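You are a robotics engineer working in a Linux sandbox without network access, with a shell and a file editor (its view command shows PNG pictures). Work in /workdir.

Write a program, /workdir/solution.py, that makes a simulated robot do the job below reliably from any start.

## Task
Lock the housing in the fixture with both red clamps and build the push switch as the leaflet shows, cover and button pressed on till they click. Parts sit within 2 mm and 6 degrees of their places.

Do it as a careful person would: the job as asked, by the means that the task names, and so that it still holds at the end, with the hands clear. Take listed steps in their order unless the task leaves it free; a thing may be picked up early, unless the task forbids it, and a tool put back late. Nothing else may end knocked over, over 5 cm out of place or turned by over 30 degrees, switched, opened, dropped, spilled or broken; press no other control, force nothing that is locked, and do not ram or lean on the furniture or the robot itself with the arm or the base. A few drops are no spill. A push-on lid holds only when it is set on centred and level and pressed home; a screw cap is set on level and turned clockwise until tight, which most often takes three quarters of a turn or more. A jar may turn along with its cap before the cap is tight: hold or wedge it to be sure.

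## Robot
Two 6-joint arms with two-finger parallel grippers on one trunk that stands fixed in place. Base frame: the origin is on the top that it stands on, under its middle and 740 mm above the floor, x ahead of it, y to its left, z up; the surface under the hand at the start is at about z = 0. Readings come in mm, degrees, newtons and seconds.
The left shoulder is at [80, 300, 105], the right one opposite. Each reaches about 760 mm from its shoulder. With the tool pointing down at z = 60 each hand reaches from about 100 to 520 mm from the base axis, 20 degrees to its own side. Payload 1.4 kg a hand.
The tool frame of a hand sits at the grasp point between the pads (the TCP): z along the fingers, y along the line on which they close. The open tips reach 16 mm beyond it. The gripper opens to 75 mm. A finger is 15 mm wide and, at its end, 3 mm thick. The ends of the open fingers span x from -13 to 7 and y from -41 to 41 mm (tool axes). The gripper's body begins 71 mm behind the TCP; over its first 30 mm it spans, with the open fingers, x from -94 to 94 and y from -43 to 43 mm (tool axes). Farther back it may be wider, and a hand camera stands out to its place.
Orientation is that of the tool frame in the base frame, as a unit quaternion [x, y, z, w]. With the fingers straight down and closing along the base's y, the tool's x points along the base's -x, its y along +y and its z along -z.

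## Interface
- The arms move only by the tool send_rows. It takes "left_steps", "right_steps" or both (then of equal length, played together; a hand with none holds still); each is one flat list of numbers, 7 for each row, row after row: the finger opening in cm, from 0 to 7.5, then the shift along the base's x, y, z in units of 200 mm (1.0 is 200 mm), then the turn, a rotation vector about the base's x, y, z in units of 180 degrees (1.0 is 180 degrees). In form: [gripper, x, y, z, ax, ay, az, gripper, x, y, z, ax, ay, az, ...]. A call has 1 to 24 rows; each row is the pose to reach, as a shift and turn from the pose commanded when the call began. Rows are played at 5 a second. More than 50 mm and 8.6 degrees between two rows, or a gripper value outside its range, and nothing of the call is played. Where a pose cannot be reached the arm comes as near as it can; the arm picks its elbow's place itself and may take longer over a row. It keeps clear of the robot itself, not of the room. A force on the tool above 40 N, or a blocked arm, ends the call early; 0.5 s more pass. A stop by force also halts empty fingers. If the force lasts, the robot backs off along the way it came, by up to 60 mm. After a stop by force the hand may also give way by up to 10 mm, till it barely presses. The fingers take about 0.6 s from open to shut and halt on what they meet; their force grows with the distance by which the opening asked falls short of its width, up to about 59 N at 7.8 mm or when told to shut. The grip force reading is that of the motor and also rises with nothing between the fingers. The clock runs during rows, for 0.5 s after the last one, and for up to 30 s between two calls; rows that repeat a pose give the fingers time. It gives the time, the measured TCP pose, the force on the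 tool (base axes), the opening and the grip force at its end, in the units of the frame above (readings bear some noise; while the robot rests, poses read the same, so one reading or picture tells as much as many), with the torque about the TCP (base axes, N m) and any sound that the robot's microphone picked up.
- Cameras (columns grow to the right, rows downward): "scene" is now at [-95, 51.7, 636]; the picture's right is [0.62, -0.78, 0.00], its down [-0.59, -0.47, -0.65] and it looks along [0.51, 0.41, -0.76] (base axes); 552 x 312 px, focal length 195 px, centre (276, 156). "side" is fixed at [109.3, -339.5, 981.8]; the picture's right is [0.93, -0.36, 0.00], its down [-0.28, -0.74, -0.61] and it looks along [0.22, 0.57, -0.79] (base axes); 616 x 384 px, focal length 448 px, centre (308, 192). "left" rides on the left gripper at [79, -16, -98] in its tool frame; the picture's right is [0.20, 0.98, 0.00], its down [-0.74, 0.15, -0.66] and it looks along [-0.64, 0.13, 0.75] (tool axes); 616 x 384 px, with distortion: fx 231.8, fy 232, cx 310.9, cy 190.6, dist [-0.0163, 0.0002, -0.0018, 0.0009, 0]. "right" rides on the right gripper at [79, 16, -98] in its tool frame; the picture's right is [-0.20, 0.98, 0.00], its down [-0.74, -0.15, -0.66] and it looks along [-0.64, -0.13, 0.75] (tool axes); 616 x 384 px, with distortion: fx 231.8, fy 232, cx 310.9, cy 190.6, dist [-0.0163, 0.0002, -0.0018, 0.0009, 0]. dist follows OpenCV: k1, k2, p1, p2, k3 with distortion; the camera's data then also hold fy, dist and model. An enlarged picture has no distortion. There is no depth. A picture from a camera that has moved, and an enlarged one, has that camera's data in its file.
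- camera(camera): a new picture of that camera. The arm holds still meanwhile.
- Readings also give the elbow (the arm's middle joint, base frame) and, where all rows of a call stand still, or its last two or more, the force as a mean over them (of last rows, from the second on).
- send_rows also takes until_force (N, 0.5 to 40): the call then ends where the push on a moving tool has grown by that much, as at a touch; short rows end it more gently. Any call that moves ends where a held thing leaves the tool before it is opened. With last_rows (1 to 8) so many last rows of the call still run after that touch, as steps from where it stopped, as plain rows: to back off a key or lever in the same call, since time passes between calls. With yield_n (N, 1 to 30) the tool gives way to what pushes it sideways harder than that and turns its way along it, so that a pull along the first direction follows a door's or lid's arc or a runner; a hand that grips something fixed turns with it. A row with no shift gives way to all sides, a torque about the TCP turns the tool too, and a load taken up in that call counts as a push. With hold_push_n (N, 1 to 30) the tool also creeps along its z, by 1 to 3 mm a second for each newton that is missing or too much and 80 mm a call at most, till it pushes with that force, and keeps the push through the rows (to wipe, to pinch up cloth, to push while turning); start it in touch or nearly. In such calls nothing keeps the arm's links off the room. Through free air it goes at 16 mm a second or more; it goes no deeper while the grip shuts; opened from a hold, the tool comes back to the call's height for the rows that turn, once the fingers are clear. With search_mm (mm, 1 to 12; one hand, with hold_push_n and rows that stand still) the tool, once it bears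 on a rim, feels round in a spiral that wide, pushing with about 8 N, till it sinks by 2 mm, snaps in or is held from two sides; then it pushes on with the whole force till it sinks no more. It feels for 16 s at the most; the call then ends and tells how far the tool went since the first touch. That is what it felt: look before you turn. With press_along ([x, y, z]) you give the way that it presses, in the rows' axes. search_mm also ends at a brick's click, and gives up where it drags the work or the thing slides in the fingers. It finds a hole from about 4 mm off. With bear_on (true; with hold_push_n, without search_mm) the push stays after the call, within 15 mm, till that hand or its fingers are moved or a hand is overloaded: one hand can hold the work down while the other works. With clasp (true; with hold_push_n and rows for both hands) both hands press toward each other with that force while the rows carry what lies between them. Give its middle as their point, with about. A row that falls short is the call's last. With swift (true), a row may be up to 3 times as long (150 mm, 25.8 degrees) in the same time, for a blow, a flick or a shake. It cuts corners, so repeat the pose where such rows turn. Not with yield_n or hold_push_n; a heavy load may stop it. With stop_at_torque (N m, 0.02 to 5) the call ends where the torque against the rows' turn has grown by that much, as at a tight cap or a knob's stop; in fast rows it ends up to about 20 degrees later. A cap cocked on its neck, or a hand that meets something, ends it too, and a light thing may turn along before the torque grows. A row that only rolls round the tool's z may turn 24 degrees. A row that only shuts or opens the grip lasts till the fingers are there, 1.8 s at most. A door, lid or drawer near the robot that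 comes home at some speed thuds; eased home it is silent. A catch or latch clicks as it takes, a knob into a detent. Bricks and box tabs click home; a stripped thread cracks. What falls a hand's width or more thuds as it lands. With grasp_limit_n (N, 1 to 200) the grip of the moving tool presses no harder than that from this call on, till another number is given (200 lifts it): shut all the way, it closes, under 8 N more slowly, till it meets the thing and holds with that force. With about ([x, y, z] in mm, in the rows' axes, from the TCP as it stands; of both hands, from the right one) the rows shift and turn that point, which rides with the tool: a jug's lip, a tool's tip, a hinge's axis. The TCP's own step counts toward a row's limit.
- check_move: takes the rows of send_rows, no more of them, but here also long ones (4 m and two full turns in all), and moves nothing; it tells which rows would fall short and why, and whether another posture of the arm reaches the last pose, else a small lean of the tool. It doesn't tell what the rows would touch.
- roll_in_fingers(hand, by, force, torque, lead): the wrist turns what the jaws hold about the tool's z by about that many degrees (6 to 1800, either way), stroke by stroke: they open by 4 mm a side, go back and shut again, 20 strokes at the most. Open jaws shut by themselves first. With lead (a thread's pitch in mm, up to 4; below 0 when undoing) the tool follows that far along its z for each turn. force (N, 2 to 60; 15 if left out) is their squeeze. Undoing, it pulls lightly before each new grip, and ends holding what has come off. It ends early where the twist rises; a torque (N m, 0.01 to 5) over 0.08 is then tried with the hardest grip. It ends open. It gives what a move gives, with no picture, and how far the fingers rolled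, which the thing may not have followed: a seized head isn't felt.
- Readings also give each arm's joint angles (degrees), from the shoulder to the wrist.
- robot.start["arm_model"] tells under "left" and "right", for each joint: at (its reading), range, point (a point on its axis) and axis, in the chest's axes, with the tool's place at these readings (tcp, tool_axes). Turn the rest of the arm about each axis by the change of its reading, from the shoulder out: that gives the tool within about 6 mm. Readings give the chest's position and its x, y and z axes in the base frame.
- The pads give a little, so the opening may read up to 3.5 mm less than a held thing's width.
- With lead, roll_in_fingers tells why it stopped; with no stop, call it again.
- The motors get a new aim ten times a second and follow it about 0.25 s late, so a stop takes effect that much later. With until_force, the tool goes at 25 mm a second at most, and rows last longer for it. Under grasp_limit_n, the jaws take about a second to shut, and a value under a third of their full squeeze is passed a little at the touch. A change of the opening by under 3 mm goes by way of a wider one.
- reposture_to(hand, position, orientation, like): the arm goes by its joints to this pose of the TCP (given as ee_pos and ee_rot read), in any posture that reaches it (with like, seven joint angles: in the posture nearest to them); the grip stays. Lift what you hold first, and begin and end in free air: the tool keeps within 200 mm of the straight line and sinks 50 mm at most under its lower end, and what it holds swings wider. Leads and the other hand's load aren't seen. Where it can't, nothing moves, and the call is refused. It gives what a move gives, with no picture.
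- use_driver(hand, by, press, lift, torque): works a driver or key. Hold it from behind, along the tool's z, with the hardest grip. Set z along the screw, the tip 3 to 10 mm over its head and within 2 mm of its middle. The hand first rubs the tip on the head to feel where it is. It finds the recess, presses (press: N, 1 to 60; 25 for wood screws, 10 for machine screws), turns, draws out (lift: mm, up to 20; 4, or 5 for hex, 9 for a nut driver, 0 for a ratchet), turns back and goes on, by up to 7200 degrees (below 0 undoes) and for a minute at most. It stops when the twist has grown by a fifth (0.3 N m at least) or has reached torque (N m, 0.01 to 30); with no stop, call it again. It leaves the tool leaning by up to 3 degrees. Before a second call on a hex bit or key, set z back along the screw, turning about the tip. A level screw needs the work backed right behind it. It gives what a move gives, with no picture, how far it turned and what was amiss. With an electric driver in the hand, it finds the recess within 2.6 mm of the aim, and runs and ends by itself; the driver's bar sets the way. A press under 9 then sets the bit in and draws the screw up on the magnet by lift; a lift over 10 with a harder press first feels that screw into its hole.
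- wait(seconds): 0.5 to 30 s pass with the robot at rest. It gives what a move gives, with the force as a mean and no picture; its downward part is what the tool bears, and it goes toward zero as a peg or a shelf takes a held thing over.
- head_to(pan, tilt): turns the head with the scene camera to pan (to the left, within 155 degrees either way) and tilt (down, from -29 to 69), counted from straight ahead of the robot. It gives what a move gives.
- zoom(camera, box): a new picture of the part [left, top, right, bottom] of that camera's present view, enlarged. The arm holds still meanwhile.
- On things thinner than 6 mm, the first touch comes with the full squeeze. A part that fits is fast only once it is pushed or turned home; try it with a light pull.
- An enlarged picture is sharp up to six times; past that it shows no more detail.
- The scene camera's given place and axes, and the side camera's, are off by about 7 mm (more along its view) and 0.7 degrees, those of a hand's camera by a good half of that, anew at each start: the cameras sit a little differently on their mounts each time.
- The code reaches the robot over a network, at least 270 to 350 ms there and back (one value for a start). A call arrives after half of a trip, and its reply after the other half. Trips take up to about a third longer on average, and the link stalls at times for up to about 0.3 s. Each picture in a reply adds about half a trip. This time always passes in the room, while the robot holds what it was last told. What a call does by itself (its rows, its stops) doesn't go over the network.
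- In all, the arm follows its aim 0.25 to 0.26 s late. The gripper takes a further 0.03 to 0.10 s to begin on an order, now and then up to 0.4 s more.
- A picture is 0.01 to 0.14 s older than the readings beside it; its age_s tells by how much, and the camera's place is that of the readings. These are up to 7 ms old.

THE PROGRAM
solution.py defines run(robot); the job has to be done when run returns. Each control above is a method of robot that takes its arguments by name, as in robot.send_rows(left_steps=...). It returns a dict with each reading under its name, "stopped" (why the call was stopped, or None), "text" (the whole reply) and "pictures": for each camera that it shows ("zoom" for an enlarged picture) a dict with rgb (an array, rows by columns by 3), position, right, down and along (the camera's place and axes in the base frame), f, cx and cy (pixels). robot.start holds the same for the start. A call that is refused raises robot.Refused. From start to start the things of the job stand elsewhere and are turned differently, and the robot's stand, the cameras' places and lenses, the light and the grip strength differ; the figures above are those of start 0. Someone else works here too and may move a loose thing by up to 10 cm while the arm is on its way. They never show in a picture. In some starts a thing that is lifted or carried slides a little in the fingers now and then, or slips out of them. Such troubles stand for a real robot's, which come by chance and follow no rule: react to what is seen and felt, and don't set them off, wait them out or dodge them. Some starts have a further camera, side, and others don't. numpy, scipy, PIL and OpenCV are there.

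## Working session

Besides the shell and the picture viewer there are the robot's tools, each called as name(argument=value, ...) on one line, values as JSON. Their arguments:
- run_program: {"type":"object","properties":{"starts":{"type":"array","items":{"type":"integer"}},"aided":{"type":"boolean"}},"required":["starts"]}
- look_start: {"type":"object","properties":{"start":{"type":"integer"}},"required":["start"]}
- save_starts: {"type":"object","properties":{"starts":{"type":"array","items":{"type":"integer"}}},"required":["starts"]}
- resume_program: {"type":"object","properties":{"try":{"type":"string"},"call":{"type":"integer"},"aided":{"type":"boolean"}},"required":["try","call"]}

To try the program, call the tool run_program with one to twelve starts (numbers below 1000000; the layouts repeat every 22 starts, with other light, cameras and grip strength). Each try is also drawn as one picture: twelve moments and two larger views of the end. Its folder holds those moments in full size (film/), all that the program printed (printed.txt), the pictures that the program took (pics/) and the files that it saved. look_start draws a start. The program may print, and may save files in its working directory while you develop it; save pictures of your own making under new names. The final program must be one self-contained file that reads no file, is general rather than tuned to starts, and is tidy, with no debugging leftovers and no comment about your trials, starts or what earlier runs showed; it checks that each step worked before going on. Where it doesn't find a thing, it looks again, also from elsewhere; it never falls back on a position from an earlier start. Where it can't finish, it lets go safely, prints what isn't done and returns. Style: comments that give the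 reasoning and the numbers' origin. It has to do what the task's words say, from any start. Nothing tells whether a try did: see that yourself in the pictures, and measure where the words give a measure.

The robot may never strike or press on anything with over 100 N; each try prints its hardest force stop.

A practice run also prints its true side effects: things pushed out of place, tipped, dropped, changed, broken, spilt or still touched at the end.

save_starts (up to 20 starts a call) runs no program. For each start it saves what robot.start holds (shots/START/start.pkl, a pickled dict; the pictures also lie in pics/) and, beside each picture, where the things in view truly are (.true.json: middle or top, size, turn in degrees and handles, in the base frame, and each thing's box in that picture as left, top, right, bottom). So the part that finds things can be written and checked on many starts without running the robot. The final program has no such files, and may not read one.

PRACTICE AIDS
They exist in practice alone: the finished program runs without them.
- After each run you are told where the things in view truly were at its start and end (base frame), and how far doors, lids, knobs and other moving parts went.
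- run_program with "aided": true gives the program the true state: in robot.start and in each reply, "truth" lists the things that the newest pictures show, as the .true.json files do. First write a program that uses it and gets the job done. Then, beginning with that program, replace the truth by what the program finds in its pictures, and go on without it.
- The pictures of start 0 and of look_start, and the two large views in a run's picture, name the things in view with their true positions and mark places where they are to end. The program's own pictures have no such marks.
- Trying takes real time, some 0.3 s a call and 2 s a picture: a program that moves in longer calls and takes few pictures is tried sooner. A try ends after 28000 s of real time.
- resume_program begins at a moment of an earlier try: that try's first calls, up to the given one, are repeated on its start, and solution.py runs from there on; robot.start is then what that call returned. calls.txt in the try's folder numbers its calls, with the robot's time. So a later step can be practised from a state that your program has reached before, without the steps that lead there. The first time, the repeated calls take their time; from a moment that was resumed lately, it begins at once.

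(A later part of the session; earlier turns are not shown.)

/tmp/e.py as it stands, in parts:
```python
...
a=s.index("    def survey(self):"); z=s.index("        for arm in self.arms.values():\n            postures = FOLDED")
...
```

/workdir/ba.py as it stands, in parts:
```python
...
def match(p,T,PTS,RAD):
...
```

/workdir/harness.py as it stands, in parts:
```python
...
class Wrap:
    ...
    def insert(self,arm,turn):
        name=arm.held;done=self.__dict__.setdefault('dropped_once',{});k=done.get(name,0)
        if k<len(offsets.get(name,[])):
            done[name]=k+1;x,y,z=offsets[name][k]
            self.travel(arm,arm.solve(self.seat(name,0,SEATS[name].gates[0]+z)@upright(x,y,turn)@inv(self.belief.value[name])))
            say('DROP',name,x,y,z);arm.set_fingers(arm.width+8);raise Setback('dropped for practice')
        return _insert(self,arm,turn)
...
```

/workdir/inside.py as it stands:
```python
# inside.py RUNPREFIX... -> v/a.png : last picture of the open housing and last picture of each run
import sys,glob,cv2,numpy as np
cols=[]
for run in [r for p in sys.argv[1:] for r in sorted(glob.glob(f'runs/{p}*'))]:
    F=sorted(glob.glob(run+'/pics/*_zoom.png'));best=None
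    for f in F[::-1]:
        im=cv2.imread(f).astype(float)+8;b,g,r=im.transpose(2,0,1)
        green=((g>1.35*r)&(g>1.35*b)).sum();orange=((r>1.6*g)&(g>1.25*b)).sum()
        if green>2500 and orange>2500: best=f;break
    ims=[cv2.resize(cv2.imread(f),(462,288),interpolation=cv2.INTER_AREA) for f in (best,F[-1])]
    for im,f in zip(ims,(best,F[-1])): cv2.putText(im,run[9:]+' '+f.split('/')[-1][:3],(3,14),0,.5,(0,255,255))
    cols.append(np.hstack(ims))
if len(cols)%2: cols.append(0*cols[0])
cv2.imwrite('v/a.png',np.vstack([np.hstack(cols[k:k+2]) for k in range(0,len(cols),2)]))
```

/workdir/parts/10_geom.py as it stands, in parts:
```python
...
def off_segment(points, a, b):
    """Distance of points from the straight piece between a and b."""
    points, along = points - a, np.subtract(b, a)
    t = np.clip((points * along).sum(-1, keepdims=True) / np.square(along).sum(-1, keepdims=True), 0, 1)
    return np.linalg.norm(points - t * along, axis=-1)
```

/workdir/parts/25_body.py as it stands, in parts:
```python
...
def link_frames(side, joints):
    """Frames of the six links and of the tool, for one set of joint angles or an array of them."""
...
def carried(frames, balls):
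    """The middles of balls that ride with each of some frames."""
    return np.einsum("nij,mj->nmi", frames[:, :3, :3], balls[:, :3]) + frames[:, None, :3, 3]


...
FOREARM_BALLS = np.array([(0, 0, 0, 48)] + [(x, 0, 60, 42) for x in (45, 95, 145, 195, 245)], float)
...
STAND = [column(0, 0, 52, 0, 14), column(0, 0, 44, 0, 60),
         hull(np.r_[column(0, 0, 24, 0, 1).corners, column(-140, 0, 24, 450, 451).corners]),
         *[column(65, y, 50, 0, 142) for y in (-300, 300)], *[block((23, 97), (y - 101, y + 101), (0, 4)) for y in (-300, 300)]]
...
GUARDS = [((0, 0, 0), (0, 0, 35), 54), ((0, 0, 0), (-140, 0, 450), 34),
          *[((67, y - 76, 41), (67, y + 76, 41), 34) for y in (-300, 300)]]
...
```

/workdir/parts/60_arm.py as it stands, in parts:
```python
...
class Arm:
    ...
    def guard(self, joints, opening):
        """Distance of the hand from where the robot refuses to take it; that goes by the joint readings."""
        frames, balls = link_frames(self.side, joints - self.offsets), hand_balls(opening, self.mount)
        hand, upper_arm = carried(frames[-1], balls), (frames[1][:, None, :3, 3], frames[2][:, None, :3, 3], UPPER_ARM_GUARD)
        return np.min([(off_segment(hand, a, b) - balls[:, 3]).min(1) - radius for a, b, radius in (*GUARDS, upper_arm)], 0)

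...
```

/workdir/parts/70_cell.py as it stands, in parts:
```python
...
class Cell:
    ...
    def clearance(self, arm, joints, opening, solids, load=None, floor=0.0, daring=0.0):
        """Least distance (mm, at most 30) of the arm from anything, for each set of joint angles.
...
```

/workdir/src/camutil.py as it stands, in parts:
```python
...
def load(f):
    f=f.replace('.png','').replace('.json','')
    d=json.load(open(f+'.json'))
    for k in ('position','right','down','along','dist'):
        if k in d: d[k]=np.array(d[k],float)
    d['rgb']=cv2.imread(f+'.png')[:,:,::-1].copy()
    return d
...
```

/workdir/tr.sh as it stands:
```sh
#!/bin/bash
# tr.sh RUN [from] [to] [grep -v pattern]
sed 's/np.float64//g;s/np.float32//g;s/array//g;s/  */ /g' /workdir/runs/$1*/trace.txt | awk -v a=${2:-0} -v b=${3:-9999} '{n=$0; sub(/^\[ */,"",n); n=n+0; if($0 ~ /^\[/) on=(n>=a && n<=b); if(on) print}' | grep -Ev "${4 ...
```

run_program(starts=[206,186,189,192,196])

```text
start 206: the program ran to its end; ended at 993 s after 503 calls; force stops 0; side effects: none; picture: runs/070_start206/film.png
truly, at the start (base frame, mm): long switch housing middle [206.0, 488.0, 11.0], turned 30.0 degrees; orange mains terminal middle [401.0, 570.0, 13.0], turned -87.0 degrees; green load terminal middle [146.0, 52.0, 13.0], turned 20.0 degrees; contact unit middle [113.0, 372.0, 20.0], turned 135.0 degrees; cord grip middle [352.0, -226.0, 12.0], turned 84.0 degrees; cord grip middle [428.0, -163.0, 12.0], turned -58.0 degrees; pilot lamp middle [324.0, 356.0, 16.0], turned -137.0 degrees; switch cover middle [-15.0, 151.0, 10.0], turned -36.0 degrees; button cap middle [217.0, -97.0, 8.0], turned -14.0 degrees; left swing clamp middle [221.0, 303.0, 83.0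], turned to 0.0 degrees (shut 90.0, open 0.0); leaflet middle [461.0, 259.0, 133.0], turned -94.0 degrees; right swing clamp middle [221.0, 137.0, 83.0], turned to 0.0 degrees (shut 90.0, open 0.0)
truly, at the end (base frame, mm): long switch housing middle [225.0, 220.0, 73.0], turned -90.0 degrees; orange mains terminal middle [219.0, 253.0, 82.0], turned -90.0 degrees; green load terminal middle [219.0, 185.0, 82.0], turned -90.0 degrees; contact unit middle [219.0, 220.0, 89.0], turned -90.0 degrees; cord grip middle [243.0, 253.0, 81.0], turned 90.0 degrees; pilot lamp middle [243.0, 220.0, 85.0], turned -41.0 degrees; switch cover middle [225.0, 220.0, 89.0], turned -90.0 degrees; button cap middle [219.0, 220.0, 109.0], turned 22.0 degrees; left swing clamp middle [225.0, 299.0, 83.0], turned to 90.0 degrees (shut 90.0, open 0.0); right swing clamp middle [225.0, 141.0, 83.0], turned to 90.0 degrees (shut 90.0, open 0.0); leaflet middle [461.0, 259.0, 133.0], turned -94.0 degrees
truly, parts that move: left swing clamp turns from 90 (shut) to 0 (open) degrees: 0 at the start, 0 to 90 on the way, 90 at the end; right swing clamp turns from 90 (shut) to 0 (open) degrees: 0 at the start, 0 to 90 on the way, 90 at the end
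setback: the left arm reports: out of reach
setback: the left arm reports: out of reach
setback: the left arm reports: out of reach
setback: the left arm reports: out of reach
setback: the button is not to be found
setback: the left arm would come too near to the robot's body
the switch is built and clamped

start 186: the program ran to its end; ended at 847 s after 427 calls; force stops 0; side effects: none; picture: runs/070_start186/film.png
truly, at the start (base frame, mm): long switch housing middle [558.0, 455.0, 11.0], turned 94.0 degrees; orange mains terminal middle [812.0, 404.0, 13.0], turned 11.0 degrees; green load terminal middle [390.0, 60.0, 13.0], turned 74.0 degrees; contact unit middle [682.0, 376.0, 20.0], turned 84.0 degrees; cord grip middle [422.0, 103.0, 12.0], turned 1.0 degrees; cord grip middle [145.0, 61.0, 12.0], turned -1.0 degrees; pilot lamp middle [356.0, 468.0, 16.0], turned -160.0 degrees; switch cover middle [203.0, 242.0, 10.0], turned -52.0 degrees; button cap middle [192.0, -159.0, 8.0], turned 95.0 degrees; left swing clamp middle [442.0, 270.0, 83.0], turned to 0.0 degrees (shut 90.0, open 0.0); leaflet middle [580.0, -26.0, 133.0], turned -144.0 degrees; right swing clamp middle [324.0, 152.0, 83.0], turned to 0.0 degrees (shut 90.0, open 0.0)
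truly, at the end (base frame, mm): long switch housing middle [385.0, 208.0, 73.0], turned -135.0 degrees; orange mains terminal middle [404.0, 237.0, 82.0], turned -135.0 degrees; green load terminal middle [356.0, 189.0, 82.0], turned -135.0 degrees; contact unit middle [380.0, 213.0, 89.0], turned -135.0 degrees; cord grip middle [421.0, 220.0, 81.0], turned 45.0 degrees; cord grip middle [373.0, 172.0, 81.0], turned 45.0 degrees; pilot lamp middle [397.0, 197.0, 85.0], turned 155.0 degrees; switch cover middle [385.0, 208.0, 89.0], turned -135.0 degrees; button cap middle [380.0, 213.0, 109.0], turned 142.0 degrees; left swing clamp middle [442.0, 265.0, 83.0], turned to 90.0 degrees (shut 90.0, open 0.0); right swing clamp middle [329.0, 152.0, 83.0], turned to 90.0 degrees (shut 90.0, open 0.0)
truly, parts that move: left swing clamp turns from 90 (shut) to 0 (open) degrees: 0 at the start, 0 to 90 on the way, 90 at the end; right swing clamp turns from 90 (shut) to 0 (open) degrees: 0 at the start, 0 to 90 on the way, 90 at the end
the switch is built and clamped

start 189: the program ran to its end; ended at 969 s after 517 calls; force stops 0; side effects: none; picture: runs/070_start189/film.png
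truly, at the start (base frame, mm): long switch housing middle [261.0, 273.0, 11.0], turned 79.0 degrees; orange mains terminal middle [632.0, 439.0, 13.0], turned 55.0 degrees; green load terminal middle [445.0, 64.0, 13.0], turned -176.0 degrees; contact unit middle [513.0, 465.0, 20.0], turned 78.0 degrees; cord grip middle [335.0, 57.0, 12.0], turned 49.0 degrees; cord grip middle [257.0, 42.0, 12.0], turned -114.0 degrees; pilot lamp middle [652.0, 258.0, 16.0], turned -75.0 degrees; switch cover middle [276.0, -102.0, 10.0], turned -123.0 degrees; button cap middle [229.0, 75.0, 8.0], turned 125.0 degrees; left swing clamp middle [442.0, 270.0, 83.0], turned to 0.0 degrees (shut 90.0, open 0.0); right swing clamp middle [324.0, 152.0, 83.0], turned to 0.0 degrees (shut 90.0, open 0.0); leaflet middle [582.0, -25.0, 133.0], turned -134.0 degrees
truly, at the end (base frame, mm): long switch housing middle [386.0, 208.0, 73.0], turned -135.0 degrees; orange mains terminal middle [405.0, 237.0, 82.0], turned -135.0 degrees; green load terminal middle [357.0, 189.0, 82.0], turned -135.0 degrees; contact unit middle [381.0, 213.0, 89.0], turned -135.0 degrees; cord grip middle [374.0, 172.0, 81.0], turned 45.0 degrees; cord grip middle [422.0, 220.0, 81.0], turned -135.0 degrees; pilot lamp middle [398.0, 196.0, 85.0], turned -143.0 degrees; switch cover middle [386.0, 208.0, 89.0], turned -135.0 degrees; button cap middle [381.0, 213.0, 109.0], turned -144.0 degrees; left swing clamp middle [442.0, 265.0, 83.0], turned to 90.0 degrees (shut 90.0, open 0.0); right swing clamp middle [329.0, 152.0, 83.0], turned to 90.0 degrees (shut 90.0, open 0.0)
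truly, parts that move: left swing clamp turns from 90 (shut) to 0 (open) degrees: 0 at the start, 0 to 90 on the way, 90 at the end; right swing clamp turns from 90 (shut) to 0 (open) degrees: 0 at the start, 0 to 90 on the way, 90 at the end
setback: the fingers did not close on the lamp
setback: the lamp is not where it was
setback: the lamp is farther off than it seemed
setback: the lamp is not where it was
the switch is built and clamped

start 192: the program ran to its end; ended at 855 s after 450 calls; force stops 0; side effects: none; picture: runs/070_start192/film.png
truly, at the start (base frame, mm): long switch housing middle [331.0, 396.0, 11.0], turned 20.0 degrees; orange mains terminal middle [547.0, 194.0, 13.0], turned -17.0 degrees; green load terminal middle [381.0, 85.0, 15.0], turned -103.0 degrees; contact unit middle [518.0, 344.0, 20.0], turned -15.0 degrees; cord grip middle [211.0, 219.0, 12.0], turned -107.0 degrees; cord grip middle [193.0, 120.0, 12.0], turned 23.0 degrees; pilot lamp middle [460.0, 264.0, 16.0], turned 93.0 degrees; switch cover middle [153.0, -112.0, 10.0], turned -108.0 degrees; button cap middle [182.0, -236.0, 8.0], turned -148.0 degrees; left swing clamp middle [371.0, 199.0, 83.0], turned to 0.0 degrees (shut 90.0, open 0.0); leaflet middle [448.0, -127.0, 133.0], turned -103.0 degrees; right swing clamp middle [253.0, 82.0, 83.0], turned to 0.0 degrees (shut 90.0, open 0.0)
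truly, at the end (base frame, mm): long switch housing middle [315.0, 138.0, 73.0], turned -135.0 degrees; orange mains terminal middle [335.0, 167.0, 82.0], turned -135.0 degrees; green load terminal middle [287.0, 119.0, 82.0], turned -135.0 degrees; cord grip middle [352.0, 150.0, 81.0], turned -135.0 degrees; pilot lamp middle [327.0, 126.0, 85.0], turned -36.0 degrees; switch cover middle [315.0, 138.0, 89.0], turned -135.0 degrees; button cap middle [311.0, 143.0, 109.0], turned -97.0 degrees; left swing clamp middle [371.0, 194.0, 83.0], turned to 90.0 degrees (shut 90.0, open 0.0); right swing clamp middle [259.0, 82.0, 83.0], turned to 90.0 degrees (shut 90.0, open 0.0); leaflet middle [448.0, -127.0, 133.0], turned -103.0 degrees
truly, parts that move: left swing clamp turns from 90 (shut) to 0 (open) degrees: 0 at the start, 0 to 90 on the way, 90 at the end; right swing clamp turns from 90 (shut) to 0 (open) degrees: 0 at the start, 0 to 90 on the way, 90 at the end
the switch is built and clamped

start 196: the program ran to its end; ended at 980 s after 476 calls; force stops 0; side effects: none; picture: runs/070_start196/film.png
truly, at the start (base frame, mm): long switch housing middle [781.0, 487.0, 11.0], turned -98.0 degrees; orange mains terminal middle [630.0, 487.0, 13.0], turned -120.0 degrees; green load terminal middle [293.0, 262.0, 13.0], turned -3.0 degrees; contact unit middle [589.0, 591.0, 20.0], turned 27.0 degrees; cord grip middle [418.0, 132.0, 12.0], turned -41.0 degrees; cord grip middle [299.0, 5.0, 12.0], turned -170.0 degrees; pilot lamp middle [377.0, 416.0, 16.0], turned 137.0 degrees; switch cover middle [155.0, 74.0, 10.0], turned -130.0 degrees; button cap middle [212.0, -80.0, 8.0], turned -138.0 degrees; left swing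 clamp middle [442.0, 270.0, 83.0], turned to 0.0 degrees (shut 90.0, open 0.0); right swing clamp middle [324.0, 152.0, 83.0], turned to 0.0 degrees (shut 90.0, open 0.0); leaflet middle [574.0, -31.0, 133.0], turned -140.0 degrees
truly, at the end (base frame, mm): long switch housing middle [386.0, 209.0, 73.0], turned -135.0 degrees; orange mains terminal middle [405.0, 237.0, 82.0], turned -135.0 degrees; green load terminal middle [357.0, 189.0, 82.0], turned -135.0 degrees; contact unit middle [381.0, 213.0, 89.0], turned -135.0 degrees; cord grip middle [374.0, 172.0, 81.0], turned -135.0 degrees; cord grip middle [422.0, 221.0, 81.0], turned -135.0 degrees; pilot lamp middle [398.0, 197.0, 85.0], turned 97.0 degrees; switch cover middle [386.0, 209.0, 89.0], turned -135.0 degrees; button cap middle [381.0, 213.0, 109.0], turned -83.0 degrees; left swing clamp middle [442.0, 265.0, 83.0], turned to 90.0 degrees (shut 90.0, open 0.0); right swing clamp middle [329.0, 152.0, 83.0], turned to 90.0 degrees (shut 90.0, open 0.0)
truly, parts that move: left swing clamp turns from 90 (shut) to 0 (open) degrees: 0 at the start, 0 to 90 on the way, 90 at the end; right swing clamp turns from 90 (shut) to 0 (open) degrees: 0 at the start, 0 to 90 on the way, 90 at the end
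the switch is built and clamped
```

```bash
cd /workdir; W=220 ./tr.sh 067_start184 37 46 "hints|inspect| fit "; python3 - <<'E'
import sys;sys.path.insert(0,'/workdir')
from harness import *
np.set_printoptions(precision=1,suppress=True,linewidth=200)
J=pickle.load(open('runs/067_start184/cp_192.pkl','rb'));a=J.arms['left']
import re
L=[l for l in open('runs/067_start184/trace.txt') if re.match(r'\[ (39|4[0-3])\].*follow',l)]
for l in L:
    Q=[np.fromstring(x,sep=' ') for x in re.findall(r'\[([-0-9. ]{12,})\]',l)]
    way=np.linspace(Q[0],Q[1],12);print(Q[:2]);print(' guard',a.guard(way,30));print(' clear',J.clearance(a,way,30,STAND,daring=100))
    fr=link_frames('left',way-a.offsets);fb=carried(fr[2],FOREARM_BALLS)
    print(' fore',(off_segment(fb,*GUARDS[1][:2])-FOREARM_BALLS[:,3]).min(1)-GUARDS[1][2]); print(fr[-1][::3,:3,3])
E
python3 inside.py 070
```

```text
[ 37] route left [-130. -6. 31. -15. -2. -77.] 3 0.2s
[ 37] follow [-41.9 -20. 25.7 -10.5 1.5 -73.9] -> [-41.9 -28. 25.7 -10.5 1.5 -73.9] [-129.5 -13.8 30.5 -15.1 -2.1 -77. ] [-129.5 -5.8 30.5 -15.1 -2.1 -77. ]
[ 38] send 18 cmd [-128.8 -6.1 31.1 -15.9 -4.8 -76.9] err [ 0.2 -0.1 -0.5 0.4 0.2 0.4] mm [ 0.7 -1.3 2.4] F [-0.1 0.2 2.1]
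[ 39] route left [-77. 15. 10. -44. 3. -82.] 2 0.6s
[ 39] follow [-129.6 -5.5 30.7 -15.4 -2.2 -76.7] -> [-76.5 -44. 22. -22. 0. -82.3] [-76.5 15.2 9.5 -44.4 2.8 -82.3]
[ 40] TEXT send_rows None left hand out of reach, approached as far as the arm can: row 2 (row 2: the arm would meet the robot's body; short by 14.0 mm and 4.0 degrees)
[ 40] SETBACK the left arm reports: out of reach 
[ 40] FIND housing
[ 41] route left [-77. 15. 10. -44. 3. -82.] 2 1.3s
[ 41] follow [-121.7 -10.8 29.8 -15.7 -2.1 -77.7] -> [-76.5 -44. 22. -22. 0. -82.3] [-76.5 15.2 9.5 -44.5 2.8 -82.3]
[ 42] TEXT send_rows None left hand out of reach, approached as far as the arm can: row 1 (row 1: the arm would meet the robot's body; short by 21.0 mm and 6.0 degrees)
[ 42] SETBACK the left arm reports: out of reach 
[ 42] FIND contact unit
[ 43] route left [ 37. 46. -43. -8. 0. -29.] 3 1.8s
[ 43] follow [-121.1 -10.8 29.8 -15.7 -2.1 -77.7] -> [-121.1 -18.8 29.8 -15.7 -2.1 -77.7] [ 36.6 -44. 22. -22. 0. -28.5] [ 36.6 46.1 -42.7 -8.4 0. -28.5]
[ 45] send 41 cmd [ 37.9 47.1 -43.1 -8.2 -0.8 -27.8] err [-0.1 -1.4 1.3 -1. 0.1 -0.2] mm [ 0.3 -0.1 4.9] F [-10.1 -7.8 -3.8]
[ 46] route left [-77. 20. 2. -12. -1. -54.] 2 0.4s
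[ 46] follow [ 36.6 45.7 -41.7 -9. 0.9 -28.4] -> [ 36.6 -44. 22. -22. 0. -28.4] [-76.8 19.6 2.2 -12. -1.3 -54. ]
[array([-129.6,   -5.5,   30.7,  -15.4,   -2.2,  -76.7]), array([-76.5, -44. ,  22. , -22. ,   0. , -82.3])]
 guard [ 31.1  25.4  26.4  22.7  22.1  16.2  26.4  46.6  70.9  96.3 121.5 143.6]
 clear [30.  30.  30.  30.  30.  26.5 30.  30.  30.  30.  30.  30. ]
 fore [ 37.5  41.6  54.4  73.3  95.6 119.6 144.  168.1 191.3 213.2 233.4 251.9]
[[-35.1 132.9  79.3]
 [  3.1  94.8 121.8]
 [ 56.6  77.5 171.9]
 [113.9  88.1 226.6]]
[array([-121.7,  -10.8,   29.8,  -15.7,   -2.1,  -77.7]), array([-76.5, -44. ,  22. , -22. ,   0. , -82.3])]
 guard [ 28.1  28.3  24.   21.6  17.3  24.7  40.5  60.2  81.6 103.4 125.  143.6]
 clear [30.  30.  30.  30.  27.6 30.  30.  30.  30.  30.  30.  30. ]
 fore [ 46.9  60.9  78.5  98.2 118.9 139.9 160.8 181.1 200.5 218.9 236.1 251.9]
[[-14.9 114.4  98.5]
 [ 23.5  87.8 138. ]
 [ 70.8  78.8 183. ]
 [119.1  91.  231.1]]
[array([-121.1,  -10.8,   29.8,  -15.7,   -2.1,  -77.7]), array([-121.1,  -18.8,   29.8,  -15.7,   -2.1,  -77.7])]
 guard [28.2 29.2 30.1 31.1 32.2 33.3 34.4 35.6 36.8 38.1 39.4 40.7]
 clear [30. 30. 30. 30. 30. 30. 30. 30. 30. 30. 30. 30.]
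 fore [46.7 49.9 53.3 56.6 60.  63.4 66.9 70.3 73.8 77.4 80.9 84.5]
[[-12.9 113.7  98.5]
 [-13.  113.6 105.3]
 [-12.9 113.7 112.1]
 [-12.7 114.  118.8]]
```

View /workdir/v/a.png

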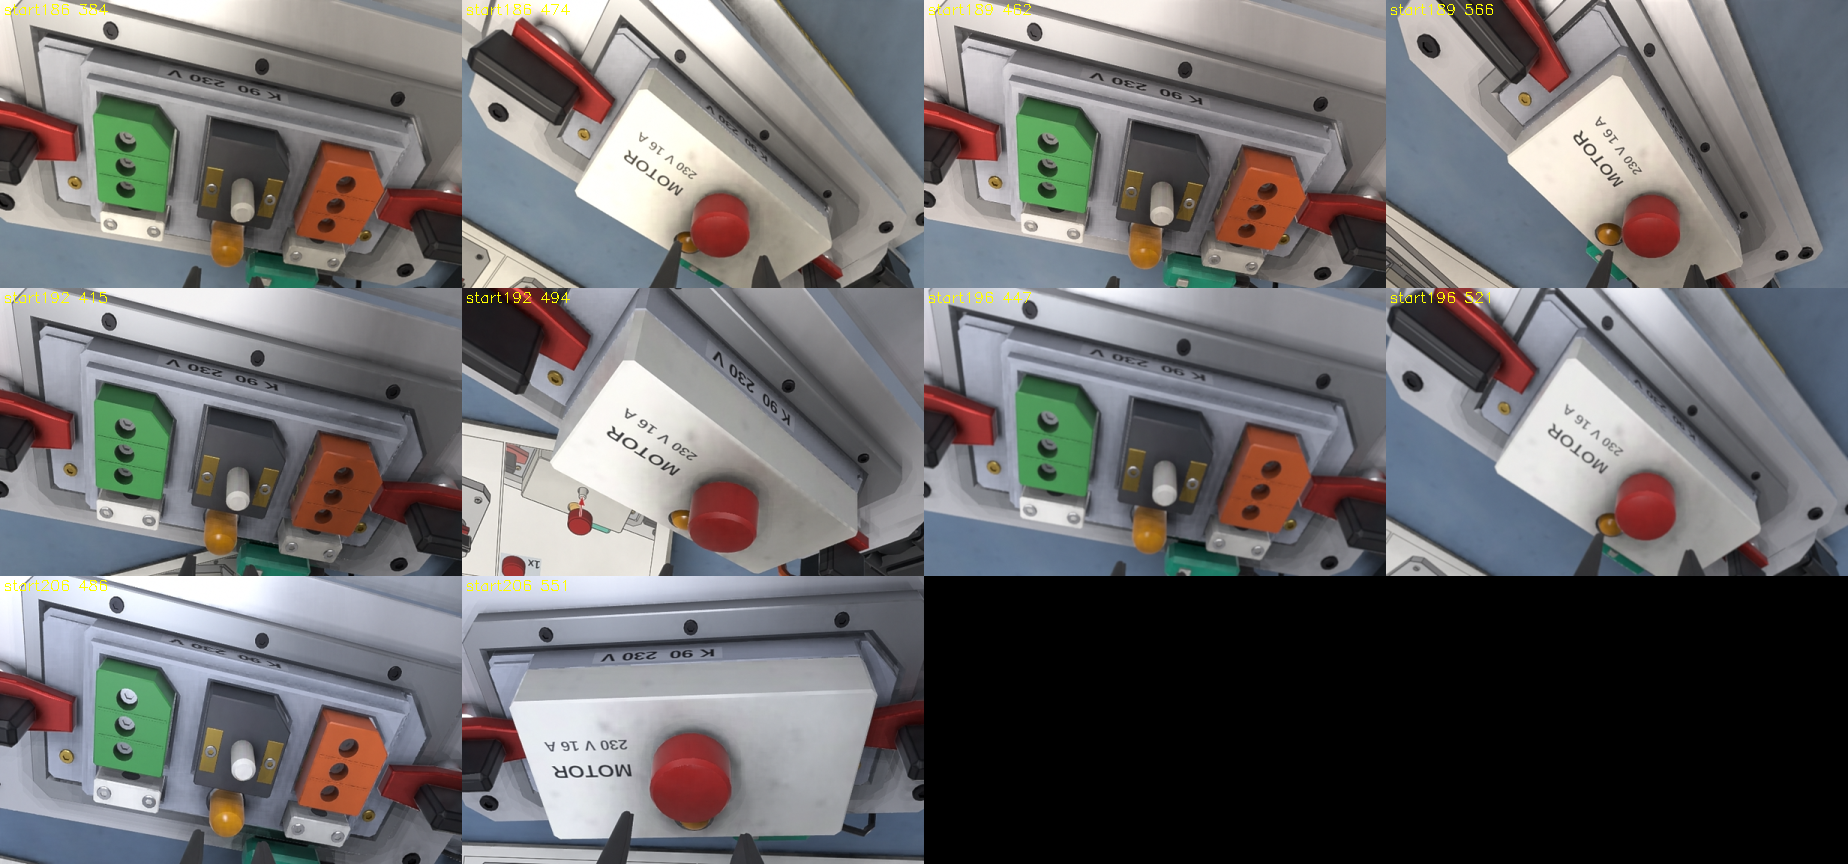

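```bash
cd /workdir && md5sum solution.py safe_070.py && ls -d runs/07*
```

```text
60331aec19c582edec5ffefeb9f69bd3  solution.py
60331aec19c582edec5ffefeb9f69bd3  safe_070.py
runs/070_start186
runs/070_start189
runs/070_start192
runs/070_start196
runs/070_start206
```

run_program(starts=[193,219,216,205,204])

```text
start 193: the program ran to its end; ended at 640 s after 324 calls; force stops 0; side effects: none; picture: runs/071_start193/film.png
truly, at the start (base frame, mm): long switch housing middle [712.0, 473.0, 11.0], turned -25.0 degrees; orange mains terminal middle [613.0, 435.0, 13.0], turned 127.0 degrees; green load terminal middle [250.0, -7.0, 13.0], turned -51.0 degrees; contact unit middle [534.0, 190.0, 20.0], turned -47.0 degrees; cord grip middle [213.0, 25.0, 12.0], turned 113.0 degrees; cord grip middle [197.0, 144.0, 12.0], turned 162.0 degrees; pilot lamp middle [646.0, 275.0, 16.0], turned -15.0 degrees; switch cover middle [135.0, 64.0, 10.0], turned 39.0 degrees; button cap middle [135.0, 204.0, 8.0], turned -26.0 degrees; left swing clamp middle [442.0, 270.0, 83.0], turned to 0.0 degrees (shut 90.0, open 0.0); right swing clamp middle [324.0, 152.0, 83.0], turned to 0.0 degrees (shut 90.0, open 0.0); leaflet middle [564.0, 2.0, 133.0], turned -141.0 degrees
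truly, at the end (base frame, mm): long switch housing middle [386.0, 208.0, 73.0], turned -135.0 degrees; orange mains terminal middle [405.0, 237.0, 82.0], turned -135.0 degrees; green load terminal middle [356.0, 189.0, 82.0], turned -135.0 degrees; contact unit middle [381.0, 213.0, 89.0], turned -135.0 degrees; cord grip middle [374.0, 172.0, 81.0], turned -136.0 degrees; cord grip middle [422.0, 220.0, 81.0], turned -135.0 degrees; pilot lamp middle [398.0, 196.0, 85.0], turned -66.0 degrees; switch cover middle [386.0, 208.0, 89.0], turned -135.0 degrees; button cap middle [381.0, 213.0, 109.0], turned 68.0 degrees; left swing clamp middle [442.0, 265.0, 83.0], turned to 90.0 degrees (shut 90.0, open 0.0); right swing clamp middle [329.0, 152.0, 83.0], turned to 90.0 degrees (shut 90.0, open 0.0)
truly, parts that move: left swing clamp turns from 90 (shut) to 0 (open) degrees: 0 at the start, 0 to 90 on the way, 90 at the end; right swing clamp turns from 90 (shut) to 0 (open) degrees: 0 at the start, 0 to 90 on the way, 90 at the end
setback: the left arm reports: out of reach
setback: the cover is not where it was
the switch is built and clamped

start 219: the program ran to its end; ended at 676 s after 360 calls; force stops 0; side effects: none; picture: runs/071_start219/film.png
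truly, at the start (base frame, mm): long switch housing middle [265.0, -337.0, 11.0], turned -86.0 degrees; orange mains terminal middle [-11.0, -94.0, 13.0], turned -75.0 degrees; green load terminal middle [290.0, -33.0, 13.0], turned 147.0 degrees; contact unit middle [133.0, 119.0, 20.0], turned 149.0 degrees; cord grip middle [425.0, -326.0, 12.0], turned -113.0 degrees; cord grip middle [578.0, -489.0, 12.0], turned -96.0 degrees; switch cover middle [670.0, -380.0, 10.0], turned 62.0 degrees; button cap middle [504.0, -503.0, 8.0], turned 36.0 degrees; leaflet middle [550.0, -4.0, 133.0], turned -48.0 degrees; left swing clamp middle [225.0, -124.0, 83.0], turned to 0.0 degrees (shut 90.0, open 0.0); right swing clamp middle [343.0, -242.0, 83.0], turned to 0.0 degrees (shut 90.0, open 0.0)
truly, at the end (base frame, mm): long switch housing middle [287.0, -180.0, 73.0], turned -45.0 degrees; orange mains terminal middle [258.0, -162.0, 82.0], turned -45.0 degrees; green load terminal middle [306.0, -209.0, 82.0], turned -45.0 degrees; contact unit middle [282.0, -185.0, 89.0], turned -45.0 degrees; cord grip middle [276.0, -144.0, 81.0], turned -45.0 degrees; cord grip middle [324.0, -192.0, 81.0], turned -45.0 degrees; pilot lamp middle [299.0, -168.0, 85.0], turned 98.0 degrees; switch cover middle [287.0, -180.0, 89.0], turned -45.0 degrees; button cap middle [282.0, -185.0, 109.0], turned 83.0 degrees; right swing clamp middle [343.0, -236.0, 83.0], turned to 90.0 degrees (shut 90.0, open 0.0); left swing clamp middle [230.0, -124.0, 83.0], turned to 90.0 degrees (shut 90.0, open 0.0)
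truly, parts that move: left swing clamp turns from 90 (shut) to 0 (open) degrees: 0 at the start, 0 to 90 on the way, 90 at the end; right swing clamp turns from 90 (shut) to 0 (open) degrees: 0 at the start, 0 to 90 on the way, 90 at the end
setback: the right arm would come too near to the robot's body
the switch is built and clamped

start 216: the program ran to its end; ended at 976 s after 527 calls; force stops 0; side effects: none; picture: runs/071_start216/film.png
truly, at the start (base frame, mm): long switch housing middle [97.0, 98.0, 11.0], turned 58.0 degrees; orange mains terminal middle [197.0, -207.0, 13.0], turned 85.0 degrees; green load terminal middle [525.0, -251.0, 13.0], turned 175.0 degrees; contact unit middle [127.0, -131.0, 20.0], turned 63.0 degrees; cord grip middle [369.0, -42.0, 12.0], turned 34.0 degrees; cord grip middle [733.0, -338.0, 12.0], turned 58.0 degrees; pilot lamp middle [155.0, 186.0, 16.0], turned 5.0 degrees; switch cover middle [767.0, -407.0, 10.0], turned -141.0 degrees; button cap middle [301.0, -515.0, 8.0], turned 90.0 degrees; right swing clamp middle [413.0, -242.0, 83.0], turned to 0.0 degrees (shut 90.0, open 0.0); left swing clamp middle [296.0, -124.0, 83.0], turned to 0.0 degrees (shut 90.0, open 0.0); leaflet middle [601.0, -60.0, 133.0], turned -44.0 degrees
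truly, at the end (base frame, mm): long switch housing middle [357.0, -180.0, 73.0], turned -45.0 degrees; orange mains terminal middle [328.0, -161.0, 82.0], turned -45.0 degrees; green load terminal middle [376.0, -209.0, 82.0], turned -45.0 degrees; contact unit middle [352.0, -185.0, 89.0], turned -45.0 degrees; cord grip middle [393.0, -192.0, 81.0], turned -45.0 degrees; cord grip middle [345.0, -144.0, 81.0], turned -45.0 degrees; pilot lamp middle [369.0, -168.0, 85.0], turned -37.0 degrees; switch cover middle [357.0, -180.0, 89.0], turned -45.0 degrees; button cap middle [352.0, -185.0, 109.0], turned 127.0 degrees; right swing clamp middle [413.0, -236.0, 83.0], turned to 90.0 degrees (shut 90.0, open 0.0); left swing clamp middle [301.0, -124.0, 83.0], turned to 90.0 degrees (shut 90.0, open 0.0)
truly, parts that move: right swing clamp turns from 90 (shut) to 0 (open) degrees: 0 at the start, 0 to 90 on the way, 90 at the end; left swing clamp turns from 90 (shut) to 0 (open) degrees: 0 at the start, 0 to 90 on the way, 90 at the end
setback: the fingers did not close on the first cord grip
setback: the first cord grip is not where it was
setback: the first cord grip is not where it was
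the switch is built and clamped

start 205: the program ran to its end; ended at 699 s after 402 calls; force stops 0; side effects: none; picture: runs/071_start205/film.png
truly, at the start (base frame, mm): long switch housing middle [701.0, 231.0, 11.0], turned -84.0 degrees; orange mains terminal middle [619.0, 459.0, 13.0], turned 115.0 degrees; green load terminal middle [281.0, 231.0, 13.0], turned 133.0 degrees; contact unit middle [451.0, 342.0, 20.0], turned -34.0 degrees; cord grip middle [133.0, -28.0, 12.0], turned 39.0 degrees; cord grip middle [87.0, -154.0, 12.0], turned -118.0 degrees; switch cover middle [111.0, 138.0, 10.0], turned -143.0 degrees; button cap middle [31.0, 181.0, 8.0], turned -120.0 degrees; left swing clamp middle [371.0, 199.0, 83.0], turned to 0.0 degrees (shut 90.0, open 0.0); leaflet middle [522.0, -12.0, 133.0], turned -150.0 degrees; right swing clamp middle [253.0, 82.0, 83.0], turned to 0.0 degrees (shut 90.0, open 0.0)
truly, at the end (base frame, mm): long switch housing middle [315.0, 138.0, 73.0], turned -135.0 degrees; orange mains terminal middle [334.0, 168.0, 82.0], turned -135.0 degrees; green load terminal middle [286.0, 119.0, 82.0], turned -135.0 degrees; contact unit middle [310.0, 143.0, 89.0], turned -135.0 degrees; cord grip middle [303.0, 102.0, 81.0], turned 45.0 degrees; cord grip middle [351.0, 150.0, 81.0], turned -135.0 degrees; pilot lamp middle [327.0, 126.0, 85.0], turned 25.0 degrees; switch cover middle [315.0, 138.0, 89.0], turned -135.0 degrees; button cap middle [31.0, 181.0, 8.0], turned -120.0 degrees; right swing clamp middle [259.0, 82.0, 83.0], turned to 89.9 degrees (shut 90.0, open 0.0); left swing clamp middle [371.0, 194.0, 83.0], turned to 90.0 degrees (shut 90.0, open 0.0); leaflet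 middle [522.0, -12.0, 133.0], turned -150.0 degrees
truly, parts that move: left swing clamp turns from 90 (shut) to 0 (open) degrees: 0 at the start, 0 to 90 on the way, 90 at the end; right swing clamp turns from 90 (shut) to 0 (open) degrees: 0 at the start, 0 to 90 on the way, 89.9 at the end
setback: the left arm reports: out of reach
setback: the left arm would come too near to the robot's body
setback: the left arm would come too near to the robot's body
setback: the left arm would come too near to the robot's body
setback: the left arm would come too near to the robot's body
setback: the left arm would come too near to the robot's body
setback: the left arm would come too near to the robot's body
setback: the left arm would come too near to the robot's body
setback: the left arm would come too near to the robot's body
setback: the left arm would come too near to the robot's body
setback: the left arm would come too near to the robot's body
setback: the left arm would come too near to the robot's body
setback: the left arm would come too near to the robot's body
setback: the left arm would come too near to the robot's body
setback: the left arm would come too near to the robot's body
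setback: the left arm would come too near to the robot's body
setback: the left arm would come too near to the robot's body
setback: the left arm would come too near to the robot's body
setback: the left arm would come too near to the robot's body
setback: the left arm would come too near to the robot's body
setback: the left arm would come too near to the robot's body
setback: the left arm would come too near to the robot's body
setback: the left arm would come too near to the robot's body
setback: the left arm would come too near to the robot's body
setback: the left arm would come too near to the robot's body
setback: the left arm would come too near to the robot's body
setback: the left arm would come too near to the robot's body
setback: the left arm would come too near to the robot's body
not done: button

start 204: the program ran to its end; ended at 719 s after 374 calls; force stops 0; side effects: none; picture: runs/071_start204/film.png
truly, at the start (base frame, mm): long switch housing middle [463.0, 559.0, 11.0], turned 77.0 degrees; orange mains terminal middle [112.0, 366.0, 13.0], turned -139.0 degrees; green load terminal middle [332.0, -269.0, 13.0], turned 56.0 degrees; contact unit middle [361.0, 154.0, 20.0], turned 23.0 degrees; cord grip middle [388.0, 64.0, 12.0], turned -169.0 degrees; cord grip middle [241.0, -143.0, 12.0], turned 179.0 degrees; pilot lamp middle [75.0, 499.0, 16.0], turned 103.0 degrees; switch cover middle [147.0, 79.0, 10.0], turned 34.0 degrees; button cap middle [303.0, -61.0, 8.0], turned -13.0 degrees; left swing clamp middle [271.0, 253.0, 83.0], turned to 0.0 degrees (shut 90.0, open 0.0); right swing clamp middle [271.0, 87.0, 83.0], turned to 0.0 degrees (shut 90.0, open 0.0); leaflet middle [589.0, 111.0,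 133.0], turned -81.0 degrees
truly, at the end (base frame, mm): long switch housing middle [275.0, 170.0, 73.0], turned -90.0 degrees; orange mains terminal middle [268.0, 203.0, 82.0], turned -90.0 degrees; green load terminal middle [268.0, 135.0, 82.0], turned -90.0 degrees; contact unit middle [268.0, 170.0, 89.0], turned -90.0 degrees; cord grip middle [292.0, 203.0, 81.0], turned -90.0 degrees; cord grip middle [292.0, 135.0, 81.0], turned -90.0 degrees; pilot lamp middle [292.0, 170.0, 85.0], turned 7.0 degrees; switch cover middle [275.0, 170.0, 89.0], turned -90.0 degrees; button cap middle [268.0, 170.0, 109.0], turned 22.0 degrees; left swing clamp middle [275.0, 249.0, 83.0], turned to 90.0 degrees (shut 90.0, open 0.0); right swing clamp middle [275.0, 91.0, 83.0], turned to 90.0 degrees (shut 90.0, open 0.0)
truly, parts that move: left swing clamp turns from 90 (shut) to 0 (open) degrees: 0 at the start, 0 to 90 on the way, 90 at the end; right swing clamp turns from 90 (shut) to 0 (open) degrees: 0 at the start, 0 to 90 on the way, 90 at the end
setback: the left arm would come too near to the robot's body
setback: the left arm would come too near to the robot's body
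the switch is built and clamped
```

```bash
cd /workdir; md5sum solution.py safe_070.py; wc solution.py; ls runs | tail -15; tail -60 runs/071_start205/printed.txt
```

```text
60331aec19c582edec5ffefeb9f69bd3  solution.py
60331aec19c582edec5ffefeb9f69bd3  safe_070.py
  2630  17642 142006 solution.py
066_start185
066_start187
067_start184
068_start187
069_start187
070_start186
070_start189
070_start192
070_start196
070_start206
071_start193
071_start204
071_start205
071_start216
071_start219
setback: the left arm reports: out of reach
setback: the left arm would come too near to the robot's body
setback: the left arm would come too near to the robot's body
setback: the left arm would come too near to the robot's body
setback: the left arm would come too near to the robot's body
setback: the left arm would come too near to the robot's body
setback: the left arm would come too near to the robot's body
setback: the left arm would come too near to the robot's body
setback: the left arm would come too near to the robot's body
setback: the left arm would come too near to the robot's body
setback: the left arm would come too near to the robot's body
setback: the left arm would come too near to the robot's body
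setback: the left arm would come too near to the robot's body
setback: the left arm would come too near to the robot's body
setback: the left arm would come too near to the robot's body
setback: the left arm would come too near to the robot's body
setback: the left arm would come too near to the robot's body
setback: the left arm would come too near to the robot's body
setback: the left arm would come too near to the robot's body
setback: the left arm would come too near to the robot's body
setback: the left arm would come too near to the robot's body
setback: the left arm would come too near to the robot's body
setback: the left arm would come too near to the robot's body
setback: the left arm would come too near to the robot's body
setback: the left arm would come too near to the robot's body
setback: the left arm would come too near to the robot's body
setback: the left arm would come too near to the robot's body
setback: the left arm would come too near to the robot's body
not done: button
```

View /workdir/runs/071_start205/film.png

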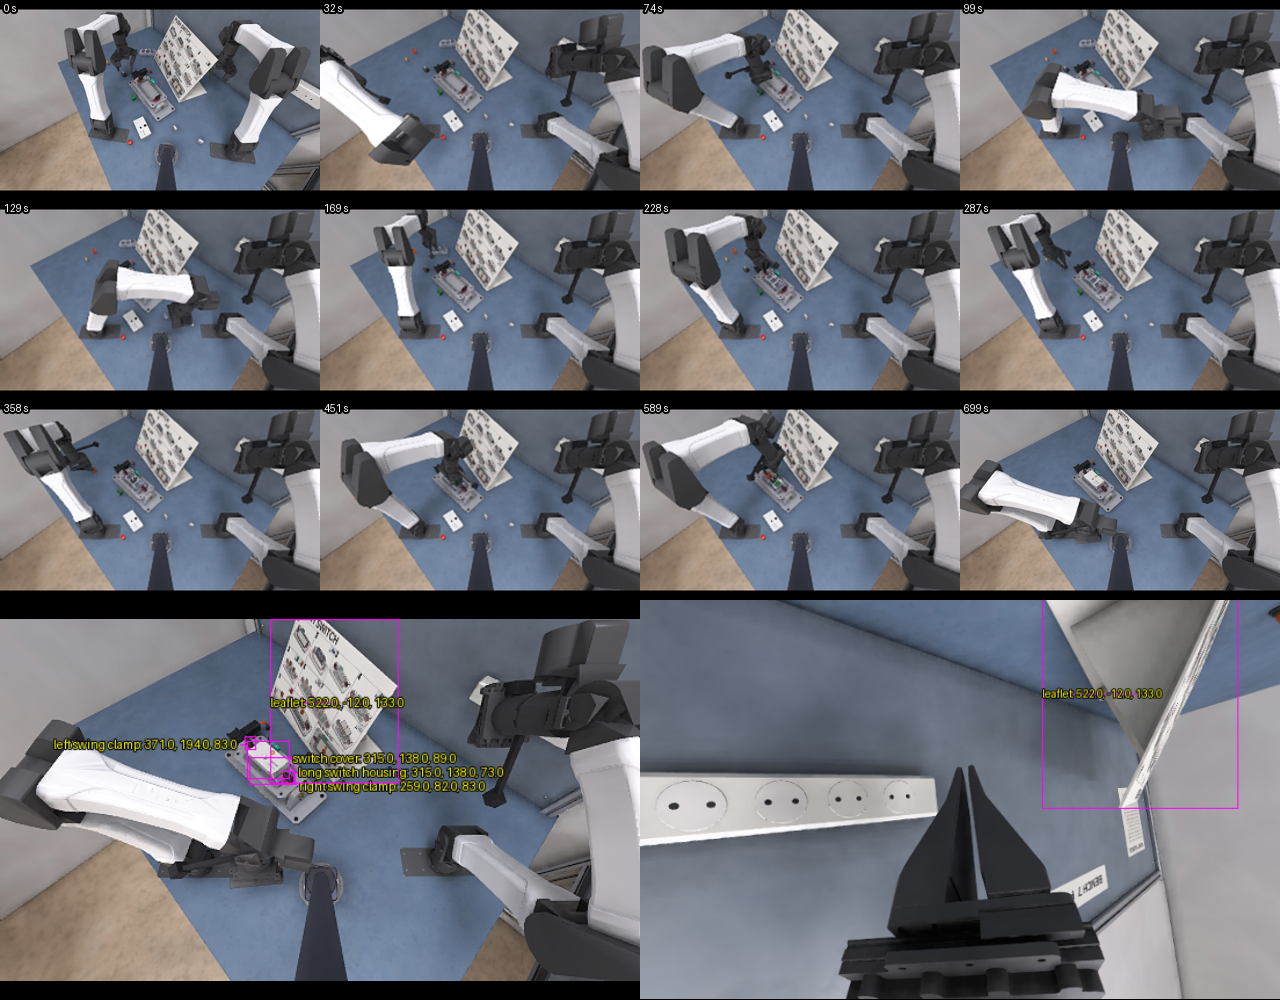

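```bash
cd /workdir; ls runs/071_start205; wc -l runs/071_start205/calls.txt; tail -n 130 runs/071_start205/calls.txt | cut -c1-260 | awk 'NR<=45 || NR>=120'; echo; for d in runs/070_* runs/071_*; do echo "== $d"; sort $d/printed.txt | uniq -c; done; python3 -m py_compile solution.py && echo compiled; grep -nE "open\(|pickle|truth|np\.load|imwrite" solution.py | head
```

```text
calls.txt
film
film.png
pics
printed.txt
solution.py
402 runs/071_start205/calls.txt
273 517.2 s send_rows
274 517.6 s zoom
275 519.4 s send_rows
276 520.9 s send_rows
277 522.4 s send_rows
278 523.8 s send_rows
279 524.2 s zoom
280 526.7 s send_rows
281 529.0 s send_rows
282 529.3 s zoom
283 533.7 s send_rows
284 534.1 s zoom
285 537.5 s send_rows
286 539.0 s send_rows
287 539.3 s zoom
288 542.3 s send_rows
289 543.8 s send_rows
290 545.2 s send_rows
291 545.6 s zoom
292 548.6 s send_rows
293 549.0 s zoom
294 552.2 s send_rows
295 552.6 s zoom
296 555.6 s send_rows
297 557.2 s send_rows
298 559.5 s send_rows
299 559.9 s zoom
300 566.4 s send_rows
301 566.8 s zoom
302 568.5 s send_rows
303 570.6 s send_rows
304 570.9 s zoom
305 572.7 s send_rows
306 573.0 s zoom
307 574.7 s send_rows
308 576.2 s send_rows
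309 577.7 s send_rows
310 579.9 s send_rows
311 582.2 s send_rows
312 582.5 s zoom
313 589.0 s send_rows
314 589.3 s zoom
315 591.5 s send_rows
316 593.0 s send_rows
317 594.4 s send_rows
392 694.3 s check_move
393 694.8 s check_move
394 695.2 s check_move
395 695.6 s check_move
396 696.0 s check_move
397 696.4 s check_move
398 696.9 s check_move
399 697.3 s check_move
400 697.7 s check_move
401 698.1 s check_move
402 698.5 s check_move

== runs/070_start186
      1 the switch is built and clamped
== runs/070_start189
      1 setback: the fingers did not close on the lamp
      1 setback: the lamp is farther off than it seemed
      2 setback: the lamp is not where it was
      1 the switch is built and clamped
== runs/070_start192
      1 the switch is built and clamped
== runs/070_start196
      1 the switch is built and clamped
== runs/070_start206
      1 setback: the button is not to be found
      4 setback: the left arm reports: out of reach
      1 setback: the left arm would come too near to the robot's body
      1 the switch is built and clamped
== runs/071_start193
      1 setback: the cover is not where it was
      1 setback: the left arm reports: out of reach
      1 the switch is built and clamped
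== runs/071_start204
      2 setback: the left arm would come too near to the robot's body
      1 the switch is built and clamped
== runs/071_start205
      1 not done: button
      1 setback: the left arm reports: out of reach
     27 setback: the left arm would come too near to the robot's body
== runs/071_start216
      1 setback: the fingers did not close on the first cord grip
      2 setback: the first cord grip is not where it was
      1 the switch is built and clamped
== runs/071_start219
      1 setback: the right arm would come too near to the robot's body
      1 the switch is built and clamped
compiled
```

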